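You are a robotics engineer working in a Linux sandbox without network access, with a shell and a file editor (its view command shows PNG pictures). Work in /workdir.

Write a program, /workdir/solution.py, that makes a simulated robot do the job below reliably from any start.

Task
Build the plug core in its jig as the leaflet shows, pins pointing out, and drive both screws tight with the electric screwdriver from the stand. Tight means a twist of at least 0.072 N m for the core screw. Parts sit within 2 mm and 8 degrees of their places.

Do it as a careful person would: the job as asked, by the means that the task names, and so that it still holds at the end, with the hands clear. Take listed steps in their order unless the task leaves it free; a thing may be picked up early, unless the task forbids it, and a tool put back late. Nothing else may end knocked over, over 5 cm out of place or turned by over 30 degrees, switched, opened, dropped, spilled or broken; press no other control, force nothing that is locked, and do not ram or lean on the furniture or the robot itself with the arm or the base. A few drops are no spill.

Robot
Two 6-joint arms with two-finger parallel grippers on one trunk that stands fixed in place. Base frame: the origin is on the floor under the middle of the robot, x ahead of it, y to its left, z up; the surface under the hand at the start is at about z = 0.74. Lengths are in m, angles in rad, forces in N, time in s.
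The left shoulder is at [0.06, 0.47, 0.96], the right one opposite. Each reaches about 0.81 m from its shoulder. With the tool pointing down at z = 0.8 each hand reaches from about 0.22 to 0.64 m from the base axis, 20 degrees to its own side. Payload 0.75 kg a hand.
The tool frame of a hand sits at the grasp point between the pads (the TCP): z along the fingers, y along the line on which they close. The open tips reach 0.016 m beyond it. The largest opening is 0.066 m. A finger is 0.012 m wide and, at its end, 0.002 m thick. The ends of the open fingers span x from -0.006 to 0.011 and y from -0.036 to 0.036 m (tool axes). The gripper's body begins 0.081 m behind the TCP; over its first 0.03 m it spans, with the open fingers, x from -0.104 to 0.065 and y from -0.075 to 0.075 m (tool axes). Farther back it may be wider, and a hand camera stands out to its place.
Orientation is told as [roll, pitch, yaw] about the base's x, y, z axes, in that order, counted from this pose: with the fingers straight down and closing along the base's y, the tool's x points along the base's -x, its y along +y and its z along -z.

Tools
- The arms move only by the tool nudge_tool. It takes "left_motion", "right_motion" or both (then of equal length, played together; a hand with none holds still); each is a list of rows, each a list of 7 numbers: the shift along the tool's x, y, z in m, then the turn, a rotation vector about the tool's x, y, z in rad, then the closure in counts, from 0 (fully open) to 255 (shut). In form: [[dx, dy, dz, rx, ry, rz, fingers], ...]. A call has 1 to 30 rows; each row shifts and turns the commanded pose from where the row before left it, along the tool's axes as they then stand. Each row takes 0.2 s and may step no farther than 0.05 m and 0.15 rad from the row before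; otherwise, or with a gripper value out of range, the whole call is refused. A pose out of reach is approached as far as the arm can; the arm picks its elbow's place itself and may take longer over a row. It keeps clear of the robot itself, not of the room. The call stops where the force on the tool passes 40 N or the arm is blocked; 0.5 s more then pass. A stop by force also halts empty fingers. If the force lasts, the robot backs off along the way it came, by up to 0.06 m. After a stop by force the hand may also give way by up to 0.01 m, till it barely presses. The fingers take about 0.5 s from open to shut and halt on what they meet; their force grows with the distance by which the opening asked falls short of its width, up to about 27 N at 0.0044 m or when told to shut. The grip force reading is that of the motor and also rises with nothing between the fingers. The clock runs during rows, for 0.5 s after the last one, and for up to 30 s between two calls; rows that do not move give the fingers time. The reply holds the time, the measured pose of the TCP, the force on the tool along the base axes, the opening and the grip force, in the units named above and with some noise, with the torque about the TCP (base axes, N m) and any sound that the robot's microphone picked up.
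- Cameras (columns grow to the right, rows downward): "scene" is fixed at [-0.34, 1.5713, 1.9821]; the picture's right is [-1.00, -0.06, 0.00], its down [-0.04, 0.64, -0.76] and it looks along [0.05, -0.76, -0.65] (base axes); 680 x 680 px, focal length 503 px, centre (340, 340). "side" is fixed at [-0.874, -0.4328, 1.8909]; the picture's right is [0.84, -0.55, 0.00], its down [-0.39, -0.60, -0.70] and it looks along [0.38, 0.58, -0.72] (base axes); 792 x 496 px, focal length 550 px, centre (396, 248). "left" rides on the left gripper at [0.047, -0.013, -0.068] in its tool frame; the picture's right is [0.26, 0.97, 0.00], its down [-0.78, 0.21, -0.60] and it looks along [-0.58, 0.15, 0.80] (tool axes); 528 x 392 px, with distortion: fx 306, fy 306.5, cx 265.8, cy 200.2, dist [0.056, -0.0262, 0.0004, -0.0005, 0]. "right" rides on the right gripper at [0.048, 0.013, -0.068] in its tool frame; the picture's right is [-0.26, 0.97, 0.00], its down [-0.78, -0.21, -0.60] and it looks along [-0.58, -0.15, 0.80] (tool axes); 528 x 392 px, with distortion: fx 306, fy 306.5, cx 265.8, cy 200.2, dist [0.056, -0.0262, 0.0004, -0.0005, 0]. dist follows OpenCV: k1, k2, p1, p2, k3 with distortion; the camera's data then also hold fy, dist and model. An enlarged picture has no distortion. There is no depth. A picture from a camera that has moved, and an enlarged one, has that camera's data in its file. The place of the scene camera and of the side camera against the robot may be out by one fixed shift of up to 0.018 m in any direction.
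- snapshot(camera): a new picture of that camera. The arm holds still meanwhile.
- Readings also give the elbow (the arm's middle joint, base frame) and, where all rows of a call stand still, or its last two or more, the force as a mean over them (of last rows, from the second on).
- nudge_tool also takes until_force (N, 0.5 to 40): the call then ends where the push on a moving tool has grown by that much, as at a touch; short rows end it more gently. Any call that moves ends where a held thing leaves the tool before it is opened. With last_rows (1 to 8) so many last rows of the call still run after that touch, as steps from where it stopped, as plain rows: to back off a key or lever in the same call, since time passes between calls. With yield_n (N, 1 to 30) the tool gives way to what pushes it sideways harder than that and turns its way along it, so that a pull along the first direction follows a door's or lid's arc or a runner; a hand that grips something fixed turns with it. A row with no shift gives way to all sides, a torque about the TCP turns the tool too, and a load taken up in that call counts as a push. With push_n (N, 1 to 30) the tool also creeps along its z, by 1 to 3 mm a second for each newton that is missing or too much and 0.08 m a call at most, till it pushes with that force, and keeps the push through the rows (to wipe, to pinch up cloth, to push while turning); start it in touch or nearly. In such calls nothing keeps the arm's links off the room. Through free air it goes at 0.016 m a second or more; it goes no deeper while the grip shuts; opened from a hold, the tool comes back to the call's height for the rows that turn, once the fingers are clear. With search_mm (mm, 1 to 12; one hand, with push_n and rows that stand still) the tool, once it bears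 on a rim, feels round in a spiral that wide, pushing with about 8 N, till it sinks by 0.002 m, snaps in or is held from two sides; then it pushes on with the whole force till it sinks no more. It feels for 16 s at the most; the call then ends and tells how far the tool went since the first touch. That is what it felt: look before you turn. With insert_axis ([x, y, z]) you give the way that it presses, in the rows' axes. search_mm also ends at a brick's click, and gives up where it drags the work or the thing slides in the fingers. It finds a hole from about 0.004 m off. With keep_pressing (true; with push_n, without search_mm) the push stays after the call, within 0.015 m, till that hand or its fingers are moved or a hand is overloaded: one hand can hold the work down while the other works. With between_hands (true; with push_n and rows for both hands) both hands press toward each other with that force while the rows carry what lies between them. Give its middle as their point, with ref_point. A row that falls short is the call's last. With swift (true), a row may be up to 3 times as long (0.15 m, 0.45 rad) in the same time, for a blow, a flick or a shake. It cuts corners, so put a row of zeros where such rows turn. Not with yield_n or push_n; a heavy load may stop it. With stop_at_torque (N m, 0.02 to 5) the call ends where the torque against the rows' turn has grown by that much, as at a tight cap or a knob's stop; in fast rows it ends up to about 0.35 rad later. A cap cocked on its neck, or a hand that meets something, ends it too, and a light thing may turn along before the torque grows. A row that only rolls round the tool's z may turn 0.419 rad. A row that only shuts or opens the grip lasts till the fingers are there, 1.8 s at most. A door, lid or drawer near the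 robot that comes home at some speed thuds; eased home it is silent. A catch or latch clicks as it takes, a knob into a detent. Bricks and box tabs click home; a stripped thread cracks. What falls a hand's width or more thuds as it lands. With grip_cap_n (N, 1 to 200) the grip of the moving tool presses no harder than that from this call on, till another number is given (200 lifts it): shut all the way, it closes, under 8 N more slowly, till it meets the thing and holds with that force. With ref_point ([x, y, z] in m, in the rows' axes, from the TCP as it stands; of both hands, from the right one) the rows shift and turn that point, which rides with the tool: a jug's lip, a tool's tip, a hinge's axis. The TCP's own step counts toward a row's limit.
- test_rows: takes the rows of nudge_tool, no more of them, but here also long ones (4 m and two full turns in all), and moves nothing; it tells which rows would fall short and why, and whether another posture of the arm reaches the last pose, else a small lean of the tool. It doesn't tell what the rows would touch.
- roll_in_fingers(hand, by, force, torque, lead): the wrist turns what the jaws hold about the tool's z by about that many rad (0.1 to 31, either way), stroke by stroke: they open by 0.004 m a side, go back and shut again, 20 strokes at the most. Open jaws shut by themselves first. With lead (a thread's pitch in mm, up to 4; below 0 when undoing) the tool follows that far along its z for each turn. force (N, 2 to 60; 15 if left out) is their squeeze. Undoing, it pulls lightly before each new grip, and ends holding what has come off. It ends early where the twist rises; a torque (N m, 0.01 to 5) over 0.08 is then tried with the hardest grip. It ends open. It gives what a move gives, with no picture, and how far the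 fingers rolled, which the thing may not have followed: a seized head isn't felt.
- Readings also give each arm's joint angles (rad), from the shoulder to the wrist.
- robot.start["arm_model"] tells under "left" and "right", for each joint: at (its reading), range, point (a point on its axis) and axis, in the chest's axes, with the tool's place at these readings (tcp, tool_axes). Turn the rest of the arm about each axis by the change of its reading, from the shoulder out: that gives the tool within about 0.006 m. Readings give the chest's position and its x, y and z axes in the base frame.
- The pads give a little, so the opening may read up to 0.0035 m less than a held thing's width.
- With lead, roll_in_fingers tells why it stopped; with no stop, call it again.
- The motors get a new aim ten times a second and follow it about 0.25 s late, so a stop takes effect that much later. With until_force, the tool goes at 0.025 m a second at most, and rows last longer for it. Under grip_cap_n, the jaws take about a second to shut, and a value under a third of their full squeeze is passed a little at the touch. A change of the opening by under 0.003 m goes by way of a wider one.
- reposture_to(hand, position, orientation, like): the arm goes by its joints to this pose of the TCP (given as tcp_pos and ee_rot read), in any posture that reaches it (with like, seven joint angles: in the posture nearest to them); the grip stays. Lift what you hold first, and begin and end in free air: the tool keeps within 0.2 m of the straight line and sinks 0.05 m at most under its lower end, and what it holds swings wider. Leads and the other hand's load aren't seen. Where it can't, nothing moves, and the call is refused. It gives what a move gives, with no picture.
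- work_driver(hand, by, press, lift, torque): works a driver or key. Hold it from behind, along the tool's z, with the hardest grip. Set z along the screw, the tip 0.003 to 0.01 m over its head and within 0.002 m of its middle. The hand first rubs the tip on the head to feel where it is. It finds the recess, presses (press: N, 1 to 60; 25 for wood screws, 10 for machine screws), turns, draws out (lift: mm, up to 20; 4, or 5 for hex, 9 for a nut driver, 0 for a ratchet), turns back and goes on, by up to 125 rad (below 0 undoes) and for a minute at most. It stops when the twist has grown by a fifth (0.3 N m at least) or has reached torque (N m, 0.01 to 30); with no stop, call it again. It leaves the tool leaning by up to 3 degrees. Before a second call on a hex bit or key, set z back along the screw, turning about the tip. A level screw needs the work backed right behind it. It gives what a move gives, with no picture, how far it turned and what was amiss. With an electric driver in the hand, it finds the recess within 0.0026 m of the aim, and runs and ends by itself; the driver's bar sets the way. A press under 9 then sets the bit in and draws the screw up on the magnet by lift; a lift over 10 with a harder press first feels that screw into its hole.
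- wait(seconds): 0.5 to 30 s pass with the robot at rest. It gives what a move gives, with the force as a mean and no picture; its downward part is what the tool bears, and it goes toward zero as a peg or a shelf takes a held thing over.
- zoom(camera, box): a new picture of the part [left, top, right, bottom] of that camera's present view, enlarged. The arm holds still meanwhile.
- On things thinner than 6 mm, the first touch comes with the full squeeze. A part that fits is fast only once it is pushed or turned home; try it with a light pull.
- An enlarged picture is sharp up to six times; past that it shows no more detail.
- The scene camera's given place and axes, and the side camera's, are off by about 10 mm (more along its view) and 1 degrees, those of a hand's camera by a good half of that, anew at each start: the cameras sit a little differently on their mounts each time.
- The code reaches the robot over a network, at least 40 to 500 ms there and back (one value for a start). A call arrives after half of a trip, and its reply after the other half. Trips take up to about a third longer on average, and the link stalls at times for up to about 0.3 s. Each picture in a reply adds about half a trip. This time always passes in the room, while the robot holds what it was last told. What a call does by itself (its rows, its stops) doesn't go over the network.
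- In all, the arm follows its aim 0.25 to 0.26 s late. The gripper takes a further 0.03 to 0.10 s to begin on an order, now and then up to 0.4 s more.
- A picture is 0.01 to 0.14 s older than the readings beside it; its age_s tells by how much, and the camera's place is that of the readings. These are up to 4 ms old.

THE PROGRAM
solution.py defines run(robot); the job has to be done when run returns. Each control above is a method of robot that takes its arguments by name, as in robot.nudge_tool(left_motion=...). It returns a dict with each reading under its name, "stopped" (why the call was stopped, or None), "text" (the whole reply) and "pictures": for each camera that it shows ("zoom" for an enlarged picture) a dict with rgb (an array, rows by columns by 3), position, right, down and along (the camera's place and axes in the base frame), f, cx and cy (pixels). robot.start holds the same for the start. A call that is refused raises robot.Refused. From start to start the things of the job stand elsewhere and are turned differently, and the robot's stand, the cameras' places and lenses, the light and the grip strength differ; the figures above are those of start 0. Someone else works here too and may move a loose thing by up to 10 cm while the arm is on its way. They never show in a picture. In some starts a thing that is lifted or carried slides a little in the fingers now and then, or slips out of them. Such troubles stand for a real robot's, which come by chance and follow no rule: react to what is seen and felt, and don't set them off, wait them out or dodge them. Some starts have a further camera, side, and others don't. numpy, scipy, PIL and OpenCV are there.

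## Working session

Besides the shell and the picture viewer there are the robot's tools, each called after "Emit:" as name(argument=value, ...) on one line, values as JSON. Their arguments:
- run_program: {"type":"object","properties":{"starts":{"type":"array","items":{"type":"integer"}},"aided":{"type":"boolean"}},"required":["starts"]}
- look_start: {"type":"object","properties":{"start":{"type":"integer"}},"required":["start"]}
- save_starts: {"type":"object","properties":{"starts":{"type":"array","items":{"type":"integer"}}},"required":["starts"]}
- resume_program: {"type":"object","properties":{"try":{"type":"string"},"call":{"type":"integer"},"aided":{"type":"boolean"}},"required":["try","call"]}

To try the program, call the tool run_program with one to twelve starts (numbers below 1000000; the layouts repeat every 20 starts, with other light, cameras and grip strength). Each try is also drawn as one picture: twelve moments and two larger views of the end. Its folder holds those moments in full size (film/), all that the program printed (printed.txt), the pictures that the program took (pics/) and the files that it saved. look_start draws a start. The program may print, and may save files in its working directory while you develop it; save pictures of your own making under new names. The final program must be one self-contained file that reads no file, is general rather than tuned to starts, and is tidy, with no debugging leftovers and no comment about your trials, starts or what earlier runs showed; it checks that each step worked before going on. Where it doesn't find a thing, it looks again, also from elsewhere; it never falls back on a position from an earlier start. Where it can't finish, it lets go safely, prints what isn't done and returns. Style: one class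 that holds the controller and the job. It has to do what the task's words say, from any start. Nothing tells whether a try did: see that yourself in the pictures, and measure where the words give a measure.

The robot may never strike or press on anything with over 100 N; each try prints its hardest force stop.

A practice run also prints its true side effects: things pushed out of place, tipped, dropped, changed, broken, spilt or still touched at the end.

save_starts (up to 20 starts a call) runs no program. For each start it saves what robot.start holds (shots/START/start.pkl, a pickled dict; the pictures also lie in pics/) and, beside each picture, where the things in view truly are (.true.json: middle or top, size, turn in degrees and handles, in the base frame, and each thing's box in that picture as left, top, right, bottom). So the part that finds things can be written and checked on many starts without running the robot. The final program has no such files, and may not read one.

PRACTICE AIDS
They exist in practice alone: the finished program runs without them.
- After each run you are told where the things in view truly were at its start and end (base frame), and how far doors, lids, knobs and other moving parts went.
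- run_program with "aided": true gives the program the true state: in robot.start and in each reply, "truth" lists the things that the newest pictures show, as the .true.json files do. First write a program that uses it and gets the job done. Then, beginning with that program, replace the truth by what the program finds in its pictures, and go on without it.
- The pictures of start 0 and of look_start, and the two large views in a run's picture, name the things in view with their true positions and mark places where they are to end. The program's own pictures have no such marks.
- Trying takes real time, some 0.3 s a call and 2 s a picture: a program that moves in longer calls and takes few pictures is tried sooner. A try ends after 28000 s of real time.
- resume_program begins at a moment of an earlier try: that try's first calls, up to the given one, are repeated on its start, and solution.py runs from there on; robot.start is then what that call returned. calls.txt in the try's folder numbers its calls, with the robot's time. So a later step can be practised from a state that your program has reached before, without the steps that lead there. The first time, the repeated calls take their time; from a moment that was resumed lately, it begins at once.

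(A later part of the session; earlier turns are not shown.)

Emit:
run_program(starts=[200,203,204,205,206,207,208,211,214,215,217,219], aided=true)

```text
start 200: the program ran to its end; ended at 1226 s after 805 calls; force stops 0; side effects: none; picture: runs/049_start200/film.png
truly, at the start (base frame, m): core shell middle [0.313, 0.408, 0.75], turned -3.0 degrees; core cover middle [0.378, 0.303, 0.752], turned 104.0 degrees; contact fork middle [0.328, 0.112, 0.752], turned -96.0 degrees; contact fork middle [0.323, 0.061, 0.752], turned -96.0 degrees; divider middle [0.318, 0.007, 0.752], turned -96.0 degrees; thermal cutout middle [0.321, 0.194, 0.748], turned -8.0 degrees; prong carrier middle [0.281, 0.078, 0.752], turned -96.0 degrees; core screw middle [0.276, 0.033, 0.755], turned -96.0 degrees; core screw middle [0.273, 0.001, 0.755], turned -96.0 degrees; electric cross screwdriver middle [0.489, -0.08, 0.899], turned -90.0 degrees; way bar (green end pushed in: it drives in; red: o middle [0.484, -0.08, 0.848], slid to 0.005 (shut -0.005, open 0.005); shell tray middle [0.345, 0.354, 0.747], turned -74.0 degrees; core parts holder middle [0.301, 0.063, 0.745], turned -96.0 degrees; cord inlet middle [0.325, 0.608, 0.755], turned -90.0 degrees; safety shutter middle [0.39, 0.607, 0.75], turned -90.0 degrees; socket face middle [0.459, 0.607, 0.75], turned -90.0 degrees
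truly, at the end (base frame, m): core shell middle [0.42, 0.135, 0.758], turned -90.0 degrees; core cover middle [0.42, 0.136, 0.768], turned -90.0 degrees; prong carrier middle [0.42, 0.104, 0.764], turned -90.0 degrees; core screw middle [0.436, 0.14, 0.769], turned 17.0 degrees; core screw middle [0.403, 0.14, 0.769], turned 23.0 degrees; cord inlet middle [0.325, 0.608, 0.755], turned -90.0 degrees; rocker switch middle [0.325, 0.665, 0.765], turned -90.0 degrees; safety shutter middle [0.39, 0.607, 0.75], turned -90.0 degrees; safety shutter middle [0.39, 0.665, 0.75], turned -90.0 degrees; socket face middle [0.459, 0.607, 0.75], turned -90.0 degrees; strip parts tray middle [0.395, 0.665, 0.747], turned -90.0 degrees; shell tray middle [0.345, 0.354, 0.747], turned -74.0 degrees; socket face middle [0.459, 0.665, 0.75], turned -90.0 degrees; safety shutter middle [0.39, 0.723, 0.75], turned -90.0 degrees; gasket middle [0.448, -0.692, 0.747], turned -90.0 degrees; housing tray middle [0.49, -0.65, 0.747], turned -90.0 degrees
truly, parts that move: way bar (green end pushed in: it drives in; red: o slides from -5 (shut) to 5 (open) mm: 5 at the start, 5 to 5 on the way, 5 at the end; electric cross screwdriver shaft turns from 0 (shut) to 360 (open) degrees: 0 at the start, -9869.8 to 0 on the way, -9869.8 at the end
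Mishap: dropped shell
Mishap: dropped cutout
The plug core is built and both screws are tight.

start 203: the program ran to its end; ended at 1328 s after 834 calls; force stops 11, the hardest at 58 N; side effects: none; picture: runs/049_start203/film.png
truly, at the start (base frame, m): core shell middle [0.394, 0.273, 0.75], turned -95.0 degrees; core cover middle [0.379, 0.154, 0.752], turned -170.0 degrees; contact fork middle [0.343, -0.129, 0.752], turned -83.0 degrees; contact fork middle [0.35, -0.18, 0.752], turned -83.0 degrees; divider middle [0.356, -0.234, 0.752], turned -83.0 degrees; thermal cutout middle [0.465, 0.01, 0.748], turned 13.0 degrees; prong carrier middle [0.304, -0.173, 0.752], turned -83.0 degrees; electric cross screwdriver middle [0.439, -0.18, 0.899], turned -90.0 degrees; way bar (green end pushed in: it drives in; red: o middle [0.434, -0.18, 0.848], slid to 0.005 (shut -0.005, open 0.005); electric cross screwdriver shaft middle [0.44, -0.18, 0.795], turned to 0.0 degrees (shut 0.0, open 360.0); core parts holder middle [0.328, -0.183, 0.745], turned -83.0 degrees; shell tray middle [0.39, 0.227, 0.747], turned -95.0 degrees; core leaflet middle [0.635, -0.005, 0.873], turned -89.0 degrees
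truly, at the end (base frame, m): core shell middle [0.37, 0.035, 0.758], turned -90.0 degrees; core cover middle [0.37, 0.036, 0.768], turned -90.0 degrees; contact fork middle [0.377, 0.034, 0.764], turned -90.0 degrees; contact fork middle [0.363, 0.033, 0.764], turned -90.0 degrees; thermal cutout middle [0.371, 0.053, 0.764], turned -91.0 degrees; prong carrier middle [0.37, 0.004, 0.764], turned -90.0 degrees; rocker switch middle [0.275, 0.565, 0.765], turned -90.0 degrees; cord inlet middle [0.275, 0.508, 0.755], turned -90.0 degrees; safety shutter middle [0.34, 0.507, 0.75], turned -90.0 degrees; safety shutter middle [0.34, 0.565, 0.75], turned -90.0 degrees; surge module middle [0.275, 0.623, 0.754], turned -90.0 degrees; strip parts tray middle [0.345, 0.565, 0.747], turned -90.0 degrees; safety shutter middle [0.34, 0.623, 0.75], turned -90.0 degrees; socket face middle [0.409, 0.507, 0.75], turned -90.0 degrees; socket face middle [0.409, 0.565, 0.75], turned -90.0 degrees; socket face middle [0.409, 0.623, 0.75], turned -90.0 degrees
truly, parts that move: way bar (green end pushed in: it drives in; red: o slides from -5 (shut) to 5 (open) mm: 5 at the start, 5 to 5 on the way, 5 at the end; electric cross screwdriver shaft turns from 0 (shut) to 360 (open) degrees: 0 at the start, -28830.1 to 0 on the way, -28830.1 at the end
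Mishap: dropped first fork
Mishap: stopped in row 19 (right hand): the held thing left the tool; the commanded pose is now the measured one
Mishap: dropped cutout
Mishap: dropped driver
Mishap: stopped in row 7 (right hand): the force on the tool passed its limit at 44 N (the readings are from after the stop); the commanded pose is now the measured one
Mishap: stopped in row 6 (right hand): the force on the tool passed its limit at 52 N (the readings are from after the stop); the commanded pose is now the measured one
Mishap: stopped in row 9 (right hand): the force on the tool passed its limit at 54 N (the readings are from after the stop); the commanded pose is now the measured one
Mishap: stopped in row 6 (right hand): the force on the tool passed its limit at 58 N (the readings are from after the stop); the commanded pose is now the measured one
Mishap: stopped in row 6 (right hand): the force on the tool passed its limit at 47 N (the readings are from after the stop); the commanded pose is now the measured one
Mishap: stopped in row 6 (right hand): the force on the tool passed its limit at 53 N (the readings are from after the stop); the commanded pose is now the measured one
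Mishap: stopped in row 5 (right hand): the force on the tool passed its limit at 47 N (the readings are from after the stop); the commanded pose is now the measured one
Mishap: stopped in row 13 (right hand): the force on the tool passed its limit at 46 N (the readings are from after the stop); the commanded pose is now the measured one
Mishap: stopped in row 8 (right hand): the force on the tool passed its limit at 48 N (the readings are from after the stop); the commanded pose is now the measured one
Mishap: stopped in row 11 (right hand): the force on the tool passed its limit at 44 N (the readings are from after the stop); the commanded pose is now the measured one
Mishap: stopped in row 14 (right hand): the force on the tool passed its limit at 41 N (the readings are from after the stop); the commanded pose is now the measured one
t
    raise RuntimeError("too many mishaps in one step")
RuntimeError: too many mishaps in one step

Not done: the first screw is not tight; the second screw is not tight; the driver is not back in its stand

start 204: the program ran to its end; ended at 1609 s after 1017 calls; force stops 0; side effects: none; picture: runs/049_start204/film.png
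truly, at the start (base frame, m): core shell middle [0.292, 0.093, 0.75], turned -93.0 degrees; core cover middle [0.286, -0.002, 0.752], turned -93.0 degrees; contact fork middle [0.393, -0.173, 0.752], turned -81.0 degrees; prong carrier middle [0.356, -0.219, 0.752], turned -81.0 degrees; electric cross screwdriver middle [0.489, -0.28, 0.899], turned -90.0 degrees; way bar (green end pushed in: it drives in; red: o middle [0.484, -0.28, 0.848], slid to 0.005 (shut -0.005, open 0.005); shell tray middle [0.289, 0.046, 0.747], turned -93.0 degrees; electric cross screwdriver shaft middle [0.49, -0.28, 0.795], turned to 0.0 degrees (shut 0.0, open 360.0); core parts holder middle [0.38, -0.228, 0.745], turned -81.0 degrees; core leaflet middle [0.65, 0.12, 0.873], turned -106.0 degrees; cord inlet middle [0.325, 0.408, 0.755], turned -90.0 degrees
truly, at the end (base frame, m): core shell middle [0.42, -0.065, 0.758], turned -91.0 degrees; core cover middle [0.42, -0.064, 0.768], turned -93.0 degrees; contact fork middle [0.427, -0.066, 0.764], turned -91.0 degrees; prong carrier middle [0.419, -0.095, 0.764], turned -92.0 degrees; core screw middle [0.383, -0.134, 0.743], turned 8.0 degrees; core screw middle [0.368, -0.295, 0.755], turned -80.0 degrees; rocker switch middle [0.325, 0.465, 0.765], turned -90.0 degrees; surge module middle [0.325, 0.523, 0.754], turned -90.0 degrees; safety shutter middle [0.39, 0.523, 0.75], turned -90.0 degrees; cord inlet middle [0.325, 0.408, 0.755], turned -90.0 degrees; safety shutter middle [0.39, 0.465, 0.75], turned -90.0 degrees; strip parts tray middle [0.395, 0.465, 0.747], turned -90.0 degrees; socket face middle [0.459, 0.523, 0.75], turned -90.0 degrees; safety shutter middle [0.39, 0.407, 0.75], turned -90.0 degrees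; socket face middle [0.459, 0.465, 0.75], turned -90.0 degrees; electric cross screwdriver middle [0.489, -0.28, 0.899], turned -90.0 degrees
truly, parts that move: way bar (green end pushed in: it drives in; red: o slides from -5 (shut) to 5 (open) mm: 5 at the start, 5 to 5 on the way, 5 at the end; electric cross screwdriver shaft turns from 0 (shut) to 360 (open) degrees: 0 at the start, 0 to 0 on the way, 0 at the end
Mishap: dropped cover
Mishap: dropped first screw
Mishap: no hand can get at the first screw
Mishap: no hand can get at the first screw
Mishap: no hand can get at the first screw
Mishap: no hand can get at the first screw
Mishap: no hand can get at the first screw
Mishap: no hand can get at the first screw
Mishap: no hand can get at the first screw
Mishap: no hand can get at the first screw
Mishap: no hand can get at the first screw
Mishap: no hand can get at the first screw
Mishap: no hand can get at the first screw
t
    raise RuntimeError("too many mishaps in one step")
RuntimeError: too many mishaps in one step

Not done: the first screw is not fitted; the second screw is not fitted; the first screw is not tight; the second screw is not tight

start 205: the program ran to its end; ended at 1277 s after 883 calls; force stops 0; side effects: none; picture: runs/049_start205/film.png
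truly, at the start (base frame, m): core shell middle [0.429, 0.208, 0.75], turned 178.0 degrees; core cover middle [0.388, 0.094, 0.752], turned -105.0 degrees; contact fork middle [0.409, -0.202, 0.752], turned -78.0 degrees; divider middle [0.431, -0.305, 0.752], turned -78.0 degrees; thermal cutout middle [0.504, -0.364, 0.748], turned -55.0 degrees; prong carrier middle [0.374, -0.249, 0.752], turned -78.0 degrees; electric cross screwdriver middle [0.539, -0.28, 0.899], turned -90.0 degrees; way bar (green end pushed in: it drives in; red: o middle [0.534, -0.28, 0.848], slid to 0.005 (shut -0.005, open 0.005); electric cross screwdriver shaft middle [0.54, -0.28, 0.795], turned to 0.0 degrees (shut 0.0, open 360.0); core parts holder middle [0.398, -0.257, 0.745], turned -78.0 degrees; shell tray middle [0.401, 0.14, 0.747], turned -105.0 degrees; core leaflet middle [0.703, 0.034, 0.873], turned -94.0 degrees
truly, at the end (base frame, m): core shell middle [0.47, -0.065, 0.758], turned -90.0 degrees; core cover middle [0.47, -0.064, 0.768], turned -90.0 degrees; contact fork middle [0.476, -0.066, 0.764], turned -90.0 degrees; prong carrier middle [0.469, -0.096, 0.764], turned -91.0 degrees; core screw middle [0.486, -0.06, 0.769], turned 14.0 degrees; core screw middle [0.453, -0.06, 0.769], turned 23.0 degrees; rocker switch middle [0.375, 0.465, 0.765], turned -90.0 degrees; surge module middle [0.375, 0.523, 0.754], turned -90.0 degrees; cord inlet middle [0.375, 0.408, 0.755], turned -90.0 degrees; safety shutter middle [0.44, 0.523, 0.75], turned -90.0 degrees; safety shutter middle [0.44, 0.465, 0.75], turned -90.0 degrees; strip parts tray middle [0.445, 0.465, 0.747], turned -90.0 degrees; safety shutter middle [0.44, 0.407, 0.75], turned -90.0 degrees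; socket face middle [0.509, 0.523, 0.75], turned -90.0 degrees; socket face middle [0.509, 0.465, 0.75], turned -90.0 degrees; electric cross screwdriver middle [0.54, -0.277, 0.899], turned -90.0 degrees
truly, parts that move: way bar (green end pushed in: it drives in; red: o slides from -5 (shut) to 5 (open) mm: 5 at the start, 5 to 5 on the way, 5 at the end; electric cross screwdriver shaft turns from 0 (shut) to 360 (open) degrees: 0 at the start, -9565.9 to 0.2 on the way, -9565.9 at the end
Mishap: dropped first fork
Mishap: dropped second fork
Mishap: stopped in row 2 (right hand): the held thing left the tool; the commanded pose is now the measured one
The plug core is built and both screws are tight.

start 206: the program ran to its end; ended at 1387 s after 941 calls; force stops 0; side effects: none; picture: runs/049_start206/film.png
truly, at the start (base frame, m): core shell middle [0.361, 0.267, 0.75], turned -80.0 degrees; core cover middle [0.377, 0.174, 0.752], turned -80.0 degrees; contact fork middle [0.345, -0.165, 0.752], turned -112.0 degrees; thermal cutout middle [0.409, -0.186, 0.748], turned 169.0 degrees; prong carrier middle [0.29, -0.185, 0.752], turned -112.0 degrees; electric cross screwdriver middle [0.489, -0.23, 0.899], turned -90.0 degrees; way bar (green end pushed in: it drives in; red: o middle [0.484, -0.23, 0.848], slid to 0.005 (shut -0.005, open 0.005); electric cross screwdriver shaft middle [0.49, -0.23, 0.795], turned to 0.0 degrees (shut 0.0, open 360.0); core parts holder middle [0.306, -0.205, 0.745], turned -112.0 degrees; shell tray middle [0.369, 0.221, 0.747], turned -80.0 degrees; core leaflet middle [0.642, -0.031, 0.873], turned -85.0 degrees
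truly, at the end (base frame, m): core shell middle [0.42, -0.015, 0.758], turned -90.0 degrees; core cover middle [0.42, -0.015, 0.768], turned -89.0 degrees; contact fork middle [0.426, -0.017, 0.764], turned -90.0 degrees; thermal cutout middle [0.42, 0.003, 0.764], turned -90.0 degrees; prong carrier middle [0.42, -0.046, 0.764], turned -90.0 degrees; core screw middle [0.437, -0.01, 0.769], turned 167.0 degrees; core screw middle [0.404, -0.011, 0.769], turned -34.0 degrees; rocker switch middle [0.325, 0.515, 0.765], turned -90.0 degrees; surge module middle [0.325, 0.573, 0.754], turned -90.0 degrees; cord inlet middle [0.325, 0.457, 0.755], turned -90.0 degrees; safety shutter middle [0.39, 0.515, 0.75], turned -90.0 degrees; safety shutter middle [0.39, 0.573, 0.75], turned -90.0 degrees; strip parts tray middle [0.395, 0.515, 0.747], turned -90.0 degrees; safety shutter middle [0.39, 0.457, 0.75], turned -90.0 degrees; socket face middle [0.459, 0.515, 0.75], turned -90.0 degrees; socket face middle [0.459, 0.573, 0.75], turned -90.0 degrees
truly, parts that move: way bar (green end pushed in: it drives in; red: o slides from -5 (shut) to 5 (open) mm: 5 at the start, 5 to 5 on the way, 5 at the end; electric cross screwdriver shaft turns from 0 (shut) to 360 (open) degrees: 0 at the start, -8690.5 to 0 on the way, -8690.5 at the end
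Mishap: dropped first fork
Mishap: dropped cover
Mishap: there is no room for that grip on the first screw
The plug core is built and both screws are tight.

start 207: the program ran to its end; ended at 1233 s after 863 calls; force stops 0; side effects: none; picture: runs/049_start207/film.png
truly, at the start (base frame, m): core shell middle [0.373, 0.324, 0.75], turned -95.0 degrees; core cover middle [0.388, 0.23, 0.752], turned 53.0 degrees; contact fork middle [0.313, -0.135, 0.752], turned -97.0 degrees; contact fork middle [0.306, -0.187, 0.752], turned -97.0 degrees; divider middle [0.299, -0.24, 0.752], turned -97.0 degrees; thermal cutout middle [0.228, 0.016, 0.748], turned -98.0 degrees; prong carrier middle [0.264, -0.168, 0.752], turned -97.0 degrees; electric cross screwdriver middle [0.439, -0.18, 0.899], turned -90.0 degrees; way bar (green end pushed in: it drives in; red: o middle [0.434, -0.18, 0.848], slid to 0.005 (shut -0.005, open 0.005); electric cross screwdriver shaft middle [0.44, -0.18, 0.795], turned to 0.0 degrees (shut 0.0, open 360.0); core parts holder middle [0.284, -0.184, 0.745], turned -97.0 degrees; shell tray middle [0.369, 0.277, 0.747], turned -95.0 degrees; core leaflet middle [0.615, 0.153, 0.873], turned -77.0 degrees
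truly, at the end (base frame, m): core shell middle [0.37, 0.035, 0.758], turned -89.0 degrees; core cover middle [0.37, 0.036, 0.768], turned -89.0 degrees; contact fork middle [0.377, 0.034, 0.764], turned -89.0 degrees; contact fork middle [0.363, 0.033, 0.764], turned -89.0 degrees; divider middle [0.37, 0.034, 0.764], turned 90.0 degrees; thermal cutout middle [0.37, 0.054, 0.764], turned 89.0 degrees; prong carrier middle [0.37, 0.004, 0.764], turned -90.0 degrees; core screw middle [0.386, 0.04, 0.769], turned 21.0 degrees; core screw middle [0.353, 0.04, 0.769], turned -11.0 degrees; rocker switch middle [0.275, 0.565, 0.765], turned -90.0 degrees; cord inlet middle [0.275, 0.508, 0.755], turned -90.0 degrees; safety shutter middle [0.34, 0.507, 0.75], turned -90.0 degrees; strip parts tray middle [0.345, 0.565, 0.747], turned -90.0 degrees; surge module middle [0.275, 0.623, 0.754], turned -90.0 degrees; socket face middle [0.409, 0.507, 0.75], turned -90.0 degrees; socket face middle [0.409, 0.565, 0.75], turned -90.0 degrees
truly, parts that move: way bar (green end pushed in: it drives in; red: o slides from -5 (shut) to 5 (open) mm: 5 at the start, 5 to 5 on the way, 5 at the end; electric cross screwdriver shaft turns from 0 (shut) to 360 (open) degrees: 0 at the start, -8593.8 to 0 on the way, -8593.8 at the end
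Mishap: row 1 (row 1: the arm would meet the robot's body; short by 0.008 m and 0.0 rad)
Mishap: dropped carrier
Mishap: dropped second screw
The plug core is built and both screws are tight.

start 208: the program ran to its end; ended at 2348 s after 1645 calls; force stops 0; side effects: none; picture: runs/049_start208/film.png
truly, at the start (base frame, m): core shell middle [0.321, 0.252, 0.75], turned -25.0 degrees; core cover middle [0.329, 0.143, 0.752], turned -45.0 degrees; contact fork middle [0.311, -0.115, 0.752], turned -98.0 degrees; thermal cutout middle [0.366, -0.299, 0.748], turned -48.0 degrees; prong carrier middle [0.263, -0.147, 0.752], turned -98.0 degrees; electric cross screwdriver middle [0.489, -0.18, 0.899], turned -90.0 degrees; way bar (green end pushed in: it drives in; red: o middle [0.484, -0.18, 0.848], slid to 0.005 (shut -0.005, open 0.005); core parts holder middle [0.283, -0.163, 0.745], turned -98.0 degrees; shell tray middle [0.324, 0.188, 0.747], turned -101.0 degrees
truly, at the end (base frame, m): core shell middle [0.42, 0.035, 0.758], turned -90.0 degrees; core cover middle [0.294, -0.009, 0.748], turned -119.0 degrees; contact fork middle [0.427, 0.034, 0.764], turned -90.0 degrees; prong carrier middle [0.42, 0.004, 0.764], turned -91.0 degrees; rocker switch middle [0.325, 0.565, 0.765], turned -90.0 degrees; cord inlet middle [0.325, 0.508, 0.755], turned -90.0 degrees; surge module middle [0.325, 0.623, 0.754], turned -90.0 degrees; safety shutter middle [0.39, 0.507, 0.75], turned -90.0 degrees; safety shutter middle [0.39, 0.565, 0.75], turned -90.0 degrees; strip parts tray middle [0.395, 0.565, 0.747], turned -90.0 degrees; safety shutter middle [0.39, 0.623, 0.75], turned -90.0 degrees; socket face middle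 [0.459, 0.507, 0.75], turned -90.0 degrees; socket face middle [0.459, 0.565, 0.75], turned -90.0 degrees; socket face middle [0.459, 0.623, 0.75], turned -90.0 degrees; electric cross screwdriver middle [0.489, -0.18, 0.899], turned -90.0 degrees; housing tray middle [0.49, -0.75, 0.747], turned -90.0 degrees
truly, parts that move: way bar (green end pushed in: it drives in; red: o slides from -5 (shut) to 5 (open) mm: 5 at the start, 5 to 5 on the way, 5 at the end; electric cross screwdriver shaft turns from 0 (shut) to 360 (open) degrees: 0 at the start, 0 to 0 on the way, 0 at the end
Mishap: dropped cover
Mishap: the cover does not go home
Mishap: the cover does not go home
')
                               ^^^^^^^^^^^^^^^^^^^^^^^^^^^^^^^^^^^^
RuntimeError: dev time limit

Cannot go on: dev time limit
Not done: the cover is not fitted; the first screw is not fitted; the second screw is not fitted; the first screw is not tight; the second screw is not tight

start 211: the program ran to its end; ended at 1787 s after 1187 calls; force stops 0; side effects: none; picture: runs/049_start211/film.png
truly, at the start (base frame, m): core shell middle [0.384, 0.267, 0.75], turned 154.0 degrees; core cover middle [0.315, 0.138, 0.752], turned -83.0 degrees; contact fork middle [0.388, -0.095, 0.752], turned -94.0 degrees; contact fork middle [0.384, -0.147, 0.752], turned -94.0 degrees; divider middle [0.38, -0.201, 0.752], turned -94.0 degrees; thermal cutout middle [0.235, -0.149, 0.748], turned -136.0 degrees; prong carrier middle [0.341, -0.131, 0.752], turned -94.0 degrees; core screw middle [0.338, -0.176, 0.755], turned -94.0 degrees; core screw middle [0.336, -0.208, 0.755], turned -94.0 degrees; electric cross screwdriver middle [0.489, -0.18, 0.899], turned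 -90.0 degrees; way bar (green end pushed in: it drives in; red: o middle [0.484, -0.18, 0.848], slid to 0.005 (shut -0.005, open 0.005); electric cross screwdriver shaft middle [0.49, -0.18, 0.795], turned to 0.0 degrees (shut 0.0, open 360.0); core parts holder middle [0.362, -0.146, 0.745], turned -94.0 degrees; shell tray middle [0.344, 0.204, 0.747], turned -119.0 degrees
truly, at the end (base frame, m): core shell middle [0.42, 0.035, 0.758], turned -92.0 degrees; core cover middle [0.42, 0.036, 0.768], turned -93.0 degrees; contact fork middle [0.427, 0.033, 0.764], turned -92.0 degrees; contact fork middle [0.413, 0.034, 0.764], turned -92.0 degrees; divider middle [0.42, 0.034, 0.764], turned 88.0 degrees; thermal cutout middle [0.421, 0.054, 0.764], turned 87.0 degrees; prong carrier middle [0.42, 0.004, 0.764], turned -92.0 degrees; core screw middle [0.437, 0.039, 0.769], turned -61.0 degrees; core screw middle [0.404, 0.04, 0.769], turned -30.0 degrees; rocker switch middle [0.325, 0.565, 0.765], turned -90.0 degrees; cord inlet middle [0.325, 0.507, 0.755], turned -90.0 degrees; safety shutter middle [0.39, 0.507, 0.75], turned -90.0 degrees; strip parts tray middle [0.395, 0.565, 0.747], turned -90.0 degrees; socket face middle [0.459, 0.507, 0.75], turned -90.0 degrees; socket face middle [0.459, 0.565, 0.75], turned -90.0 degrees; socket face middle [0.459, 0.623, 0.75], turned -90.0 degrees
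truly, parts that move: way bar (green end pushed in: it drives in; red: o slides from -5 (shut) to 5 (open) mm: 5 at the start, 5 to 5 on the way, 5 at the end; electric cross screwdriver shaft turns from 0 (shut) to 360 (open) degrees: 0 at the start, -37423.3 to 0.1 on the way, -37423.2 at the end
Mishap: dropped divider
Mishap: the cover is not where it was
Mishap: dropped second screw
Mishap: dropped driver
Mishap: the driver cannot be made out over the stand
Mishap: the driver cannot be made out over the stand
Mishap: the driver cannot be made out over the stand
Mishap: the driver cannot be made out over the stand
Mishap: the driver cannot be made out over the stand
Mishap: the driver cannot be made out over the stand
Mishap: the driver cannot be made out over the stand
Mishap: the driver cannot be made out over the stand
Mishap: the driver cannot be made out over the stand
Mishap: the bit has not stayed firmly in the second screw
The plug core is built and both screws are tight.

start 214: the program ran to its end; ended at 2412 s after 1345 calls; force stops 0; side effects: hc cover is still touched; picture: runs/049_start214/film.png
truly, at the start (base frame, m): core shell middle [0.344, 0.361, 0.75], turned -75.0 degrees; core cover middle [0.325, 0.275, 0.752], turned -72.0 degrees; contact fork middle [0.37, -0.048, 0.752], turned -120.0 degrees; contact fork middle [0.343, -0.093, 0.752], turned -120.0 degrees; divider middle [0.316, -0.139, 0.752], turned -120.0 degrees; thermal cutout middle [0.329, -0.25, 0.748], turned 20.0 degrees; prong carrier middle [0.312, -0.059, 0.752], turned -120.0 degrees; electric cross screwdriver middle [0.439, -0.13, 0.899], turned -90.0 degrees; way bar (green end pushed in: it drives in; red: o middle [0.434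, -0.13, 0.848], slid to 0.005 (shut -0.005, open 0.005); core parts holder middle [0.324, -0.082, 0.745], turned -120.0 degrees; shell tray middle [0.345, 0.334, 0.747], turned -92.0 degrees; core leaflet middle [0.648, 0.238, 0.873], turned -77.0 degrees
truly, at the end (base frame, m): core shell middle [0.37, 0.085, 0.758], turned -90.0 degrees; core cover middle [0.245, 0.014, 0.78], turned -146.0 degrees; prong carrier middle [0.37, 0.054, 0.764], turned -91.0 degrees; core screw middle [0.275, -0.121, 0.755], turned -120.0 degrees; core parts holder middle [0.326, -0.076, 0.745], turned -120.0 degrees; electric cross screwdriver middle [0.439, -0.13, 0.899], turned -90.0 degrees; shell tray middle [0.345, 0.334, 0.747], turned -92.0 degrees; housing tray middle [0.44, -0.7, 0.747], turned -90.0 degrees; gasket middle [0.398, -0.742, 0.747], turned -90.0 degrees; plug shroud middle [0.481, -0.743, 0.77], turned -90.0 degrees; core leaflet middle [0.648, 0.238, 0.873], turned -77.0 degrees
truly, parts that move: way bar (green end pushed in: it drives in; red: o slides from -5 (shut) to 5 (open) mm: 5 at the start, 5 to 5 on the way, 5 at the end; electric cross screwdriver shaft turns from 0 (shut) to 360 (open) degrees: 0 at the start, 0 to 0 on the way, 0 at the end
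Mishap: dropped carrier
Mishap: dropped cover
Mishap: the cover does not go home
Mishap: row 1 (row 1: the arm would meet the robot's body; short by 0.003 m and 0.0 rad)
')
                               ^^^^^^^^^^^^^^^^^^^^^^^^^^^^^^^^^^^^
RuntimeError: dev time limit

Cannot go on: dev time limit
Not done: the cover is not fitted; the first screw is not fitted; the second screw is not fitted; the first screw is not tight; the second screw is not tight

start 215: the program ran to its end; ended at 1254 s after 759 calls; force stops 0; side effects: none; picture: runs/049_start215/film.png
truly, at the start (base frame, m): core shell middle [0.455, 0.241, 0.75], turned 68.0 degrees; core cover middle [0.426, 0.164, 0.752], turned -104.0 degrees; contact fork middle [0.358, -0.124, 0.752], turned -68.0 degrees; contact fork middle [0.378, -0.172, 0.752], turned -68.0 degrees; divider middle [0.398, -0.222, 0.752], turned -68.0 degrees; prong carrier middle [0.332, -0.176, 0.752], turned -68.0 degrees; core screw middle [0.349, -0.218, 0.755], turned -68.0 degrees; core screw middle [0.361, -0.248, 0.755], turned -68.0 degrees; electric cross screwdriver middle [0.539, -0.23, 0.899], turned -90.0 degrees; shell tray middle [0.438, 0.21, 0.747], turned -104.0 degrees; way bar (green end pushed in: it drives in; red: o middle [0.534, -0.23, 0.848], slid to 0.005 (shut -0.005, open 0.005); core parts holder middle [0.357, -0.18, 0.745], turned -68.0 degrees; cord inlet middle [0.375, 0.457, 0.755], turned -90.0 degrees; core leaflet middle [0.747, 0.076, 0.873], turned -75.0 degrees; safety shutter middle [0.44, 0.457, 0.75], turned -90.0 degrees
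truly, at the end (base frame, m): core shell middle [0.47, -0.015, 0.758], turned -90.0 degrees; core cover middle [0.47, -0.014, 0.768], turned -90.0 degrees; contact fork middle [0.477, -0.017, 0.764], turned 89.0 degrees; divider middle [0.53, -0.028, 0.742], turned -55.0 degrees; prong carrier middle [0.47, -0.046, 0.764], turned -89.0 degrees; rocker switch middle [0.375, 0.515, 0.765], turned -90.0 degrees; cord inlet middle [0.375, 0.457, 0.755], turned -90.0 degrees; safety shutter middle [0.44, 0.573, 0.75], turned -90.0 degrees; safety shutter middle [0.44, 0.457, 0.75], turned -90.0 degrees; strip parts tray middle [0.445, 0.515, 0.747], turned -90.0 degrees; socket face middle [0.509, 0.515, 0.75], turned -90.0 degrees; socket face middle [0.509, 0.573, 0.75], turned -90.0 degrees; socket face middle [0.509, 0.457, 0.75], turned -90.0 degrees
truly, parts that move: way bar (green end pushed in: it drives in; red: o slides from -5 (shut) to 5 (open) mm: 5 at the start, 5 to 5 on the way, 5 at the end; electric cross screwdriver shaft turns from 0 (shut) to 360 (open) degrees: 0 at the start, -256.8 to 0.1 on the way, -256.8 at the end
Mishap: dropped divider
Mishap: dropped second screw
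Mishap: dropped driver
Mishap: the driver cannot be made out over the stand
Mishap: the driver cannot be made out over the stand
Mishap: the driver cannot be made out over the stand
Mishap: the driver cannot be made out over the stand
Mishap: the driver cannot be made out over the stand
Mishap: the driver cannot be made out over the stand
Mishap: the driver cannot be made out over the stand
Mishap: the driver cannot be made out over the stand
Mishap: the driver cannot be made out over the stand
Mishap: the driver cannot be made out over the stand
Mishap: the driver cannot be made out over the stand
t
    raise RuntimeError("too many mishaps in one step")
RuntimeError: too many mishaps in one step

Mishap: the driver cannot be made out over the stand
Mishap: the driver cannot be made out over the stand
Mishap: the driver cannot be made out over the stand
Mishap: the driver cannot be made out over the stand
Mishap: the driver cannot be made out over the stand
Mishap: the driver cannot be made out over the stand
Not done: the first screw is not tight; the second screw is not tight; the driver is not back in its stand

start 217: the program ran to its end; ended at 2803 s after 1504 calls; force stops 0; side effects: none; picture: runs/049_start217/film.png
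truly, at the start (base frame, m): core shell middle [0.425, 0.157, 0.75], turned 122.0 degrees; core cover middle [0.375, 0.076, 0.752], turned -162.0 degrees; divider middle [0.354, -0.169, 0.752], turned -79.0 degrees; thermal cutout middle [0.428, -0.126, 0.748], turned 33.0 degrees; prong carrier middle [0.298, -0.111, 0.752], turned -79.0 degrees; electric cross screwdriver middle [0.539, -0.23, 0.899], turned -90.0 degrees; shell tray middle [0.39, 0.117, 0.747], turned -117.0 degrees; way bar (green end pushed in: it drives in; red: o middle [0.534, -0.23, 0.848], slid to 0.005 (shut -0.005, open 0.005); core parts holder middle [0.322, -0.12, 0.745], turned -79.0 degrees; core leaflet middle [0.743, 0.034, 0.873], turned -79.0 degrees
truly, at the end (base frame, m): core shell middle [0.47, -0.015, 0.758], turned -91.0 degrees; core cover middle [0.47, -0.014, 0.768], turned -91.0 degrees; thermal cutout middle [0.47, 0.003, 0.764], turned 87.0 degrees; prong carrier middle [0.469, -0.046, 0.764], turned -92.0 degrees; core screw middle [0.487, -0.011, 0.774], turned 16.0 degrees; core screw middle [0.454, -0.01, 0.774], turned 73.0 degrees; electric cross screwdriver shaft middle [0.546, -0.065, 0.761], turned to -0.0 degrees (shut 0.0, open 360.0); way bar (green end pushed in: it drives in; red: o middle [0.546, -0.012, 0.766], slid to 0.005 (shut -0.005, open 0.005); core parts holder middle [0.318, -0.12, 0.745], turned -79.0 degrees; electric cross screwdriver middle [0.547, 0.039, 0.761], turned 0.0 degrees; shell tray middle [0.39, 0.117, 0.747], turned -117.0 degrees; rocker switch middle [0.375, 0.515, 0.765], turned -90.0 degrees; surge module middle [0.375, 0.573, 0.754], turned -90.0 degrees; cord inlet middle [0.375, 0.457, 0.755], turned -90.0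 degrees; core leaflet middle [0.743, 0.034, 0.873], turned -79.0 degrees; safety shutter middle [0.44, 0.457, 0.75], turned -90.0 degrees
truly, parts that move: way bar (green end pushed in: it drives in; red: o slides from -5 (shut) to 5 (open) mm: 5 at the start, 5 to 5 on the way, 5 at the end; electric cross screwdriver shaft turns from 0 (shut) to 360 (open) degrees: 0 at the start, 0 to 0 on the way, -0 at the end
Mishap: dropped cutout
Mishap: dropped first screw
Mishap: stopped in row 5 (right hand): the held thing left the tool; the commanded pose is now the measured one
Mishap: stopped in row 13 (right hand): the held thing left the tool; the commanded pose is now the measured one
Mishap: the second screw is nowhere to be seen
Mishap: the second screw is nowhere to be seen
Mishap: dropped driver
Mishap: no hand can get at the driver
')
                               ^^^^^^^^^^^^^^^^^^^^^^^^^^^^^^^^^^^^
RuntimeError: dev time limit

Cannot go on: dev time limit
Not done: the first screw is not tight; the second screw is not tight; the driver is not back in its stand

start 219: the program ran to its end; ended at 1997 s after 1141 calls; force stops 0; side effects: none; picture: runs/049_start219/film.png
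truly, at the start (base frame, m): core shell middle [0.464, 0.206, 0.75], turned -167.0 degrees; core cover middle [0.417, 0.104, 0.752], turned -157.0 degrees; contact fork middle [0.387, -0.198, 0.752], turned -59.0 degrees; contact fork middle [0.413, -0.243, 0.752], turned -59.0 degrees; divider middle [0.441, -0.289, 0.752], turned -59.0 degrees; thermal cutout middle [0.56, 0.048, 0.748], turned -90.0 degrees; prong carrier middle [0.369, -0.254, 0.752], turned -59.0 degrees; core screw middle [0.392, -0.293, 0.755], turned -59.0 degrees; core screw middle [0.408, -0.32, 0.755], turned -59.0 degrees; electric cross screwdriver middle [0.589, -0.28, 0.899], turned -90.0 degrees; shell tray middle [0.449, 0.174, 0.747], turned -109.0 degrees; way bar (green end pushed in: it drives in; red: o middle [0.584, -0.28, 0.848], slid to 0.005 (shut -0.005, open 0.005); core parts holder middle [0.394, -0.254, 0.745], turned -59.0 degrees; cord inlet middle [0.425, 0.408, 0.755], turned -90.0 degrees
truly, at the end (base frame, m): core shell middle [0.52, -0.065, 0.758], turned -89.0 degrees; core cover middle [0.52, -0.064, 0.768], turned -90.0 degrees; contact fork middle [0.527, -0.066, 0.764], turned 91.0 degrees; contact fork middle [0.513, -0.067, 0.764], turned 91.0 degrees; divider middle [0.52, -0.066, 0.764], turned -88.0 degrees; thermal cutout middle [0.519, -0.046, 0.764], turned -89.0 degrees; prong carrier middle [0.52, -0.096, 0.764], turned -90.0 degrees; core screw middle [0.536, -0.06, 0.769], turned 119.0 degrees; core screw middle [0.503, -0.06, 0.769], turned 23.0 degrees; rocker switch middle [0.425, 0.465, 0.765], turned -90.0 degrees; surge module middle [0.425, 0.523, 0.754], turned -90.0 degrees; cord inlet middle [0.425, 0.408, 0.755], turned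 -90.0 degrees; safety shutter middle [0.49, 0.523, 0.75], turned -90.0 degrees; safety shutter middle [0.49, 0.465, 0.75], turned -90.0 degrees; strip parts tray middle [0.495, 0.465, 0.747], turned -90.0 degrees; safety shutter middle [0.49, 0.407, 0.75], turned -90.0 degrees
truly, parts that move: way bar (green end pushed in: it drives in; red: o slides from -5 (shut) to 5 (open) mm: 5 at the start, 5 to 5 on the way, 5 at the end; electric cross screwdriver shaft turns from 0 (shut) to 360 (open) degrees: 0 at the start, -9880.9 to 0 on the way, -9880.7 at the end
Mishap: dropped carrier
Mishap: dropped second screw
The plug core is built and both screws are tight.
```

```bash
cd /workdir; ls; wc -l src/*.py; ls runs | tail -15; cat mk; cat lg
```

```text
dev
lg
mk
pics
runs
shots
solution.py
src
src_032
src_036
src_047
start0
v
   183 src/a_geom.py
   127 src/b_shapes.py
   387 src/c_vision.py
   258 src/d_arm.py
   636 src/e_job.py
   480 src/f_handle.py
   227 src/g_drive.py
     2 src/z_run.py
  2300 total
047_start175
047_start178
048_start171
049_start200
049_start203
049_start204
049_start205
049_start206
049_start207
049_start208
049_start211
049_start214
049_start215
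049_start217
049_start219
#!/bin/bash
cd /workdir; if [ -n "$1" ]; then cat src/[a-y]_*.py dev/harness.py dev/$1.py > solution.py; else cat src/*.py > solution.py; fi; python -c "import solution"
#!/bin/bash
# lg RUN_START from to [width] [exclude]
d=$(ls -d /workdir/runs/$(printf %03d ${1%_*})_start${1#*_}); awk -F'[][]' -v a=$2 -v b=$3 '$2>=a && $2<=b' $d/log.txt | grep -v -E "${5:-CHECKPOINT|MAP|TRUTH}" | sed -E 's/ -?0\.0 \| -?0\.0 -?0\.0 /|/g; s/first /1/g; s/second /2/g; s/ \| /|/g; s/\] +/]/' | cut -c1-${4:-170}
```

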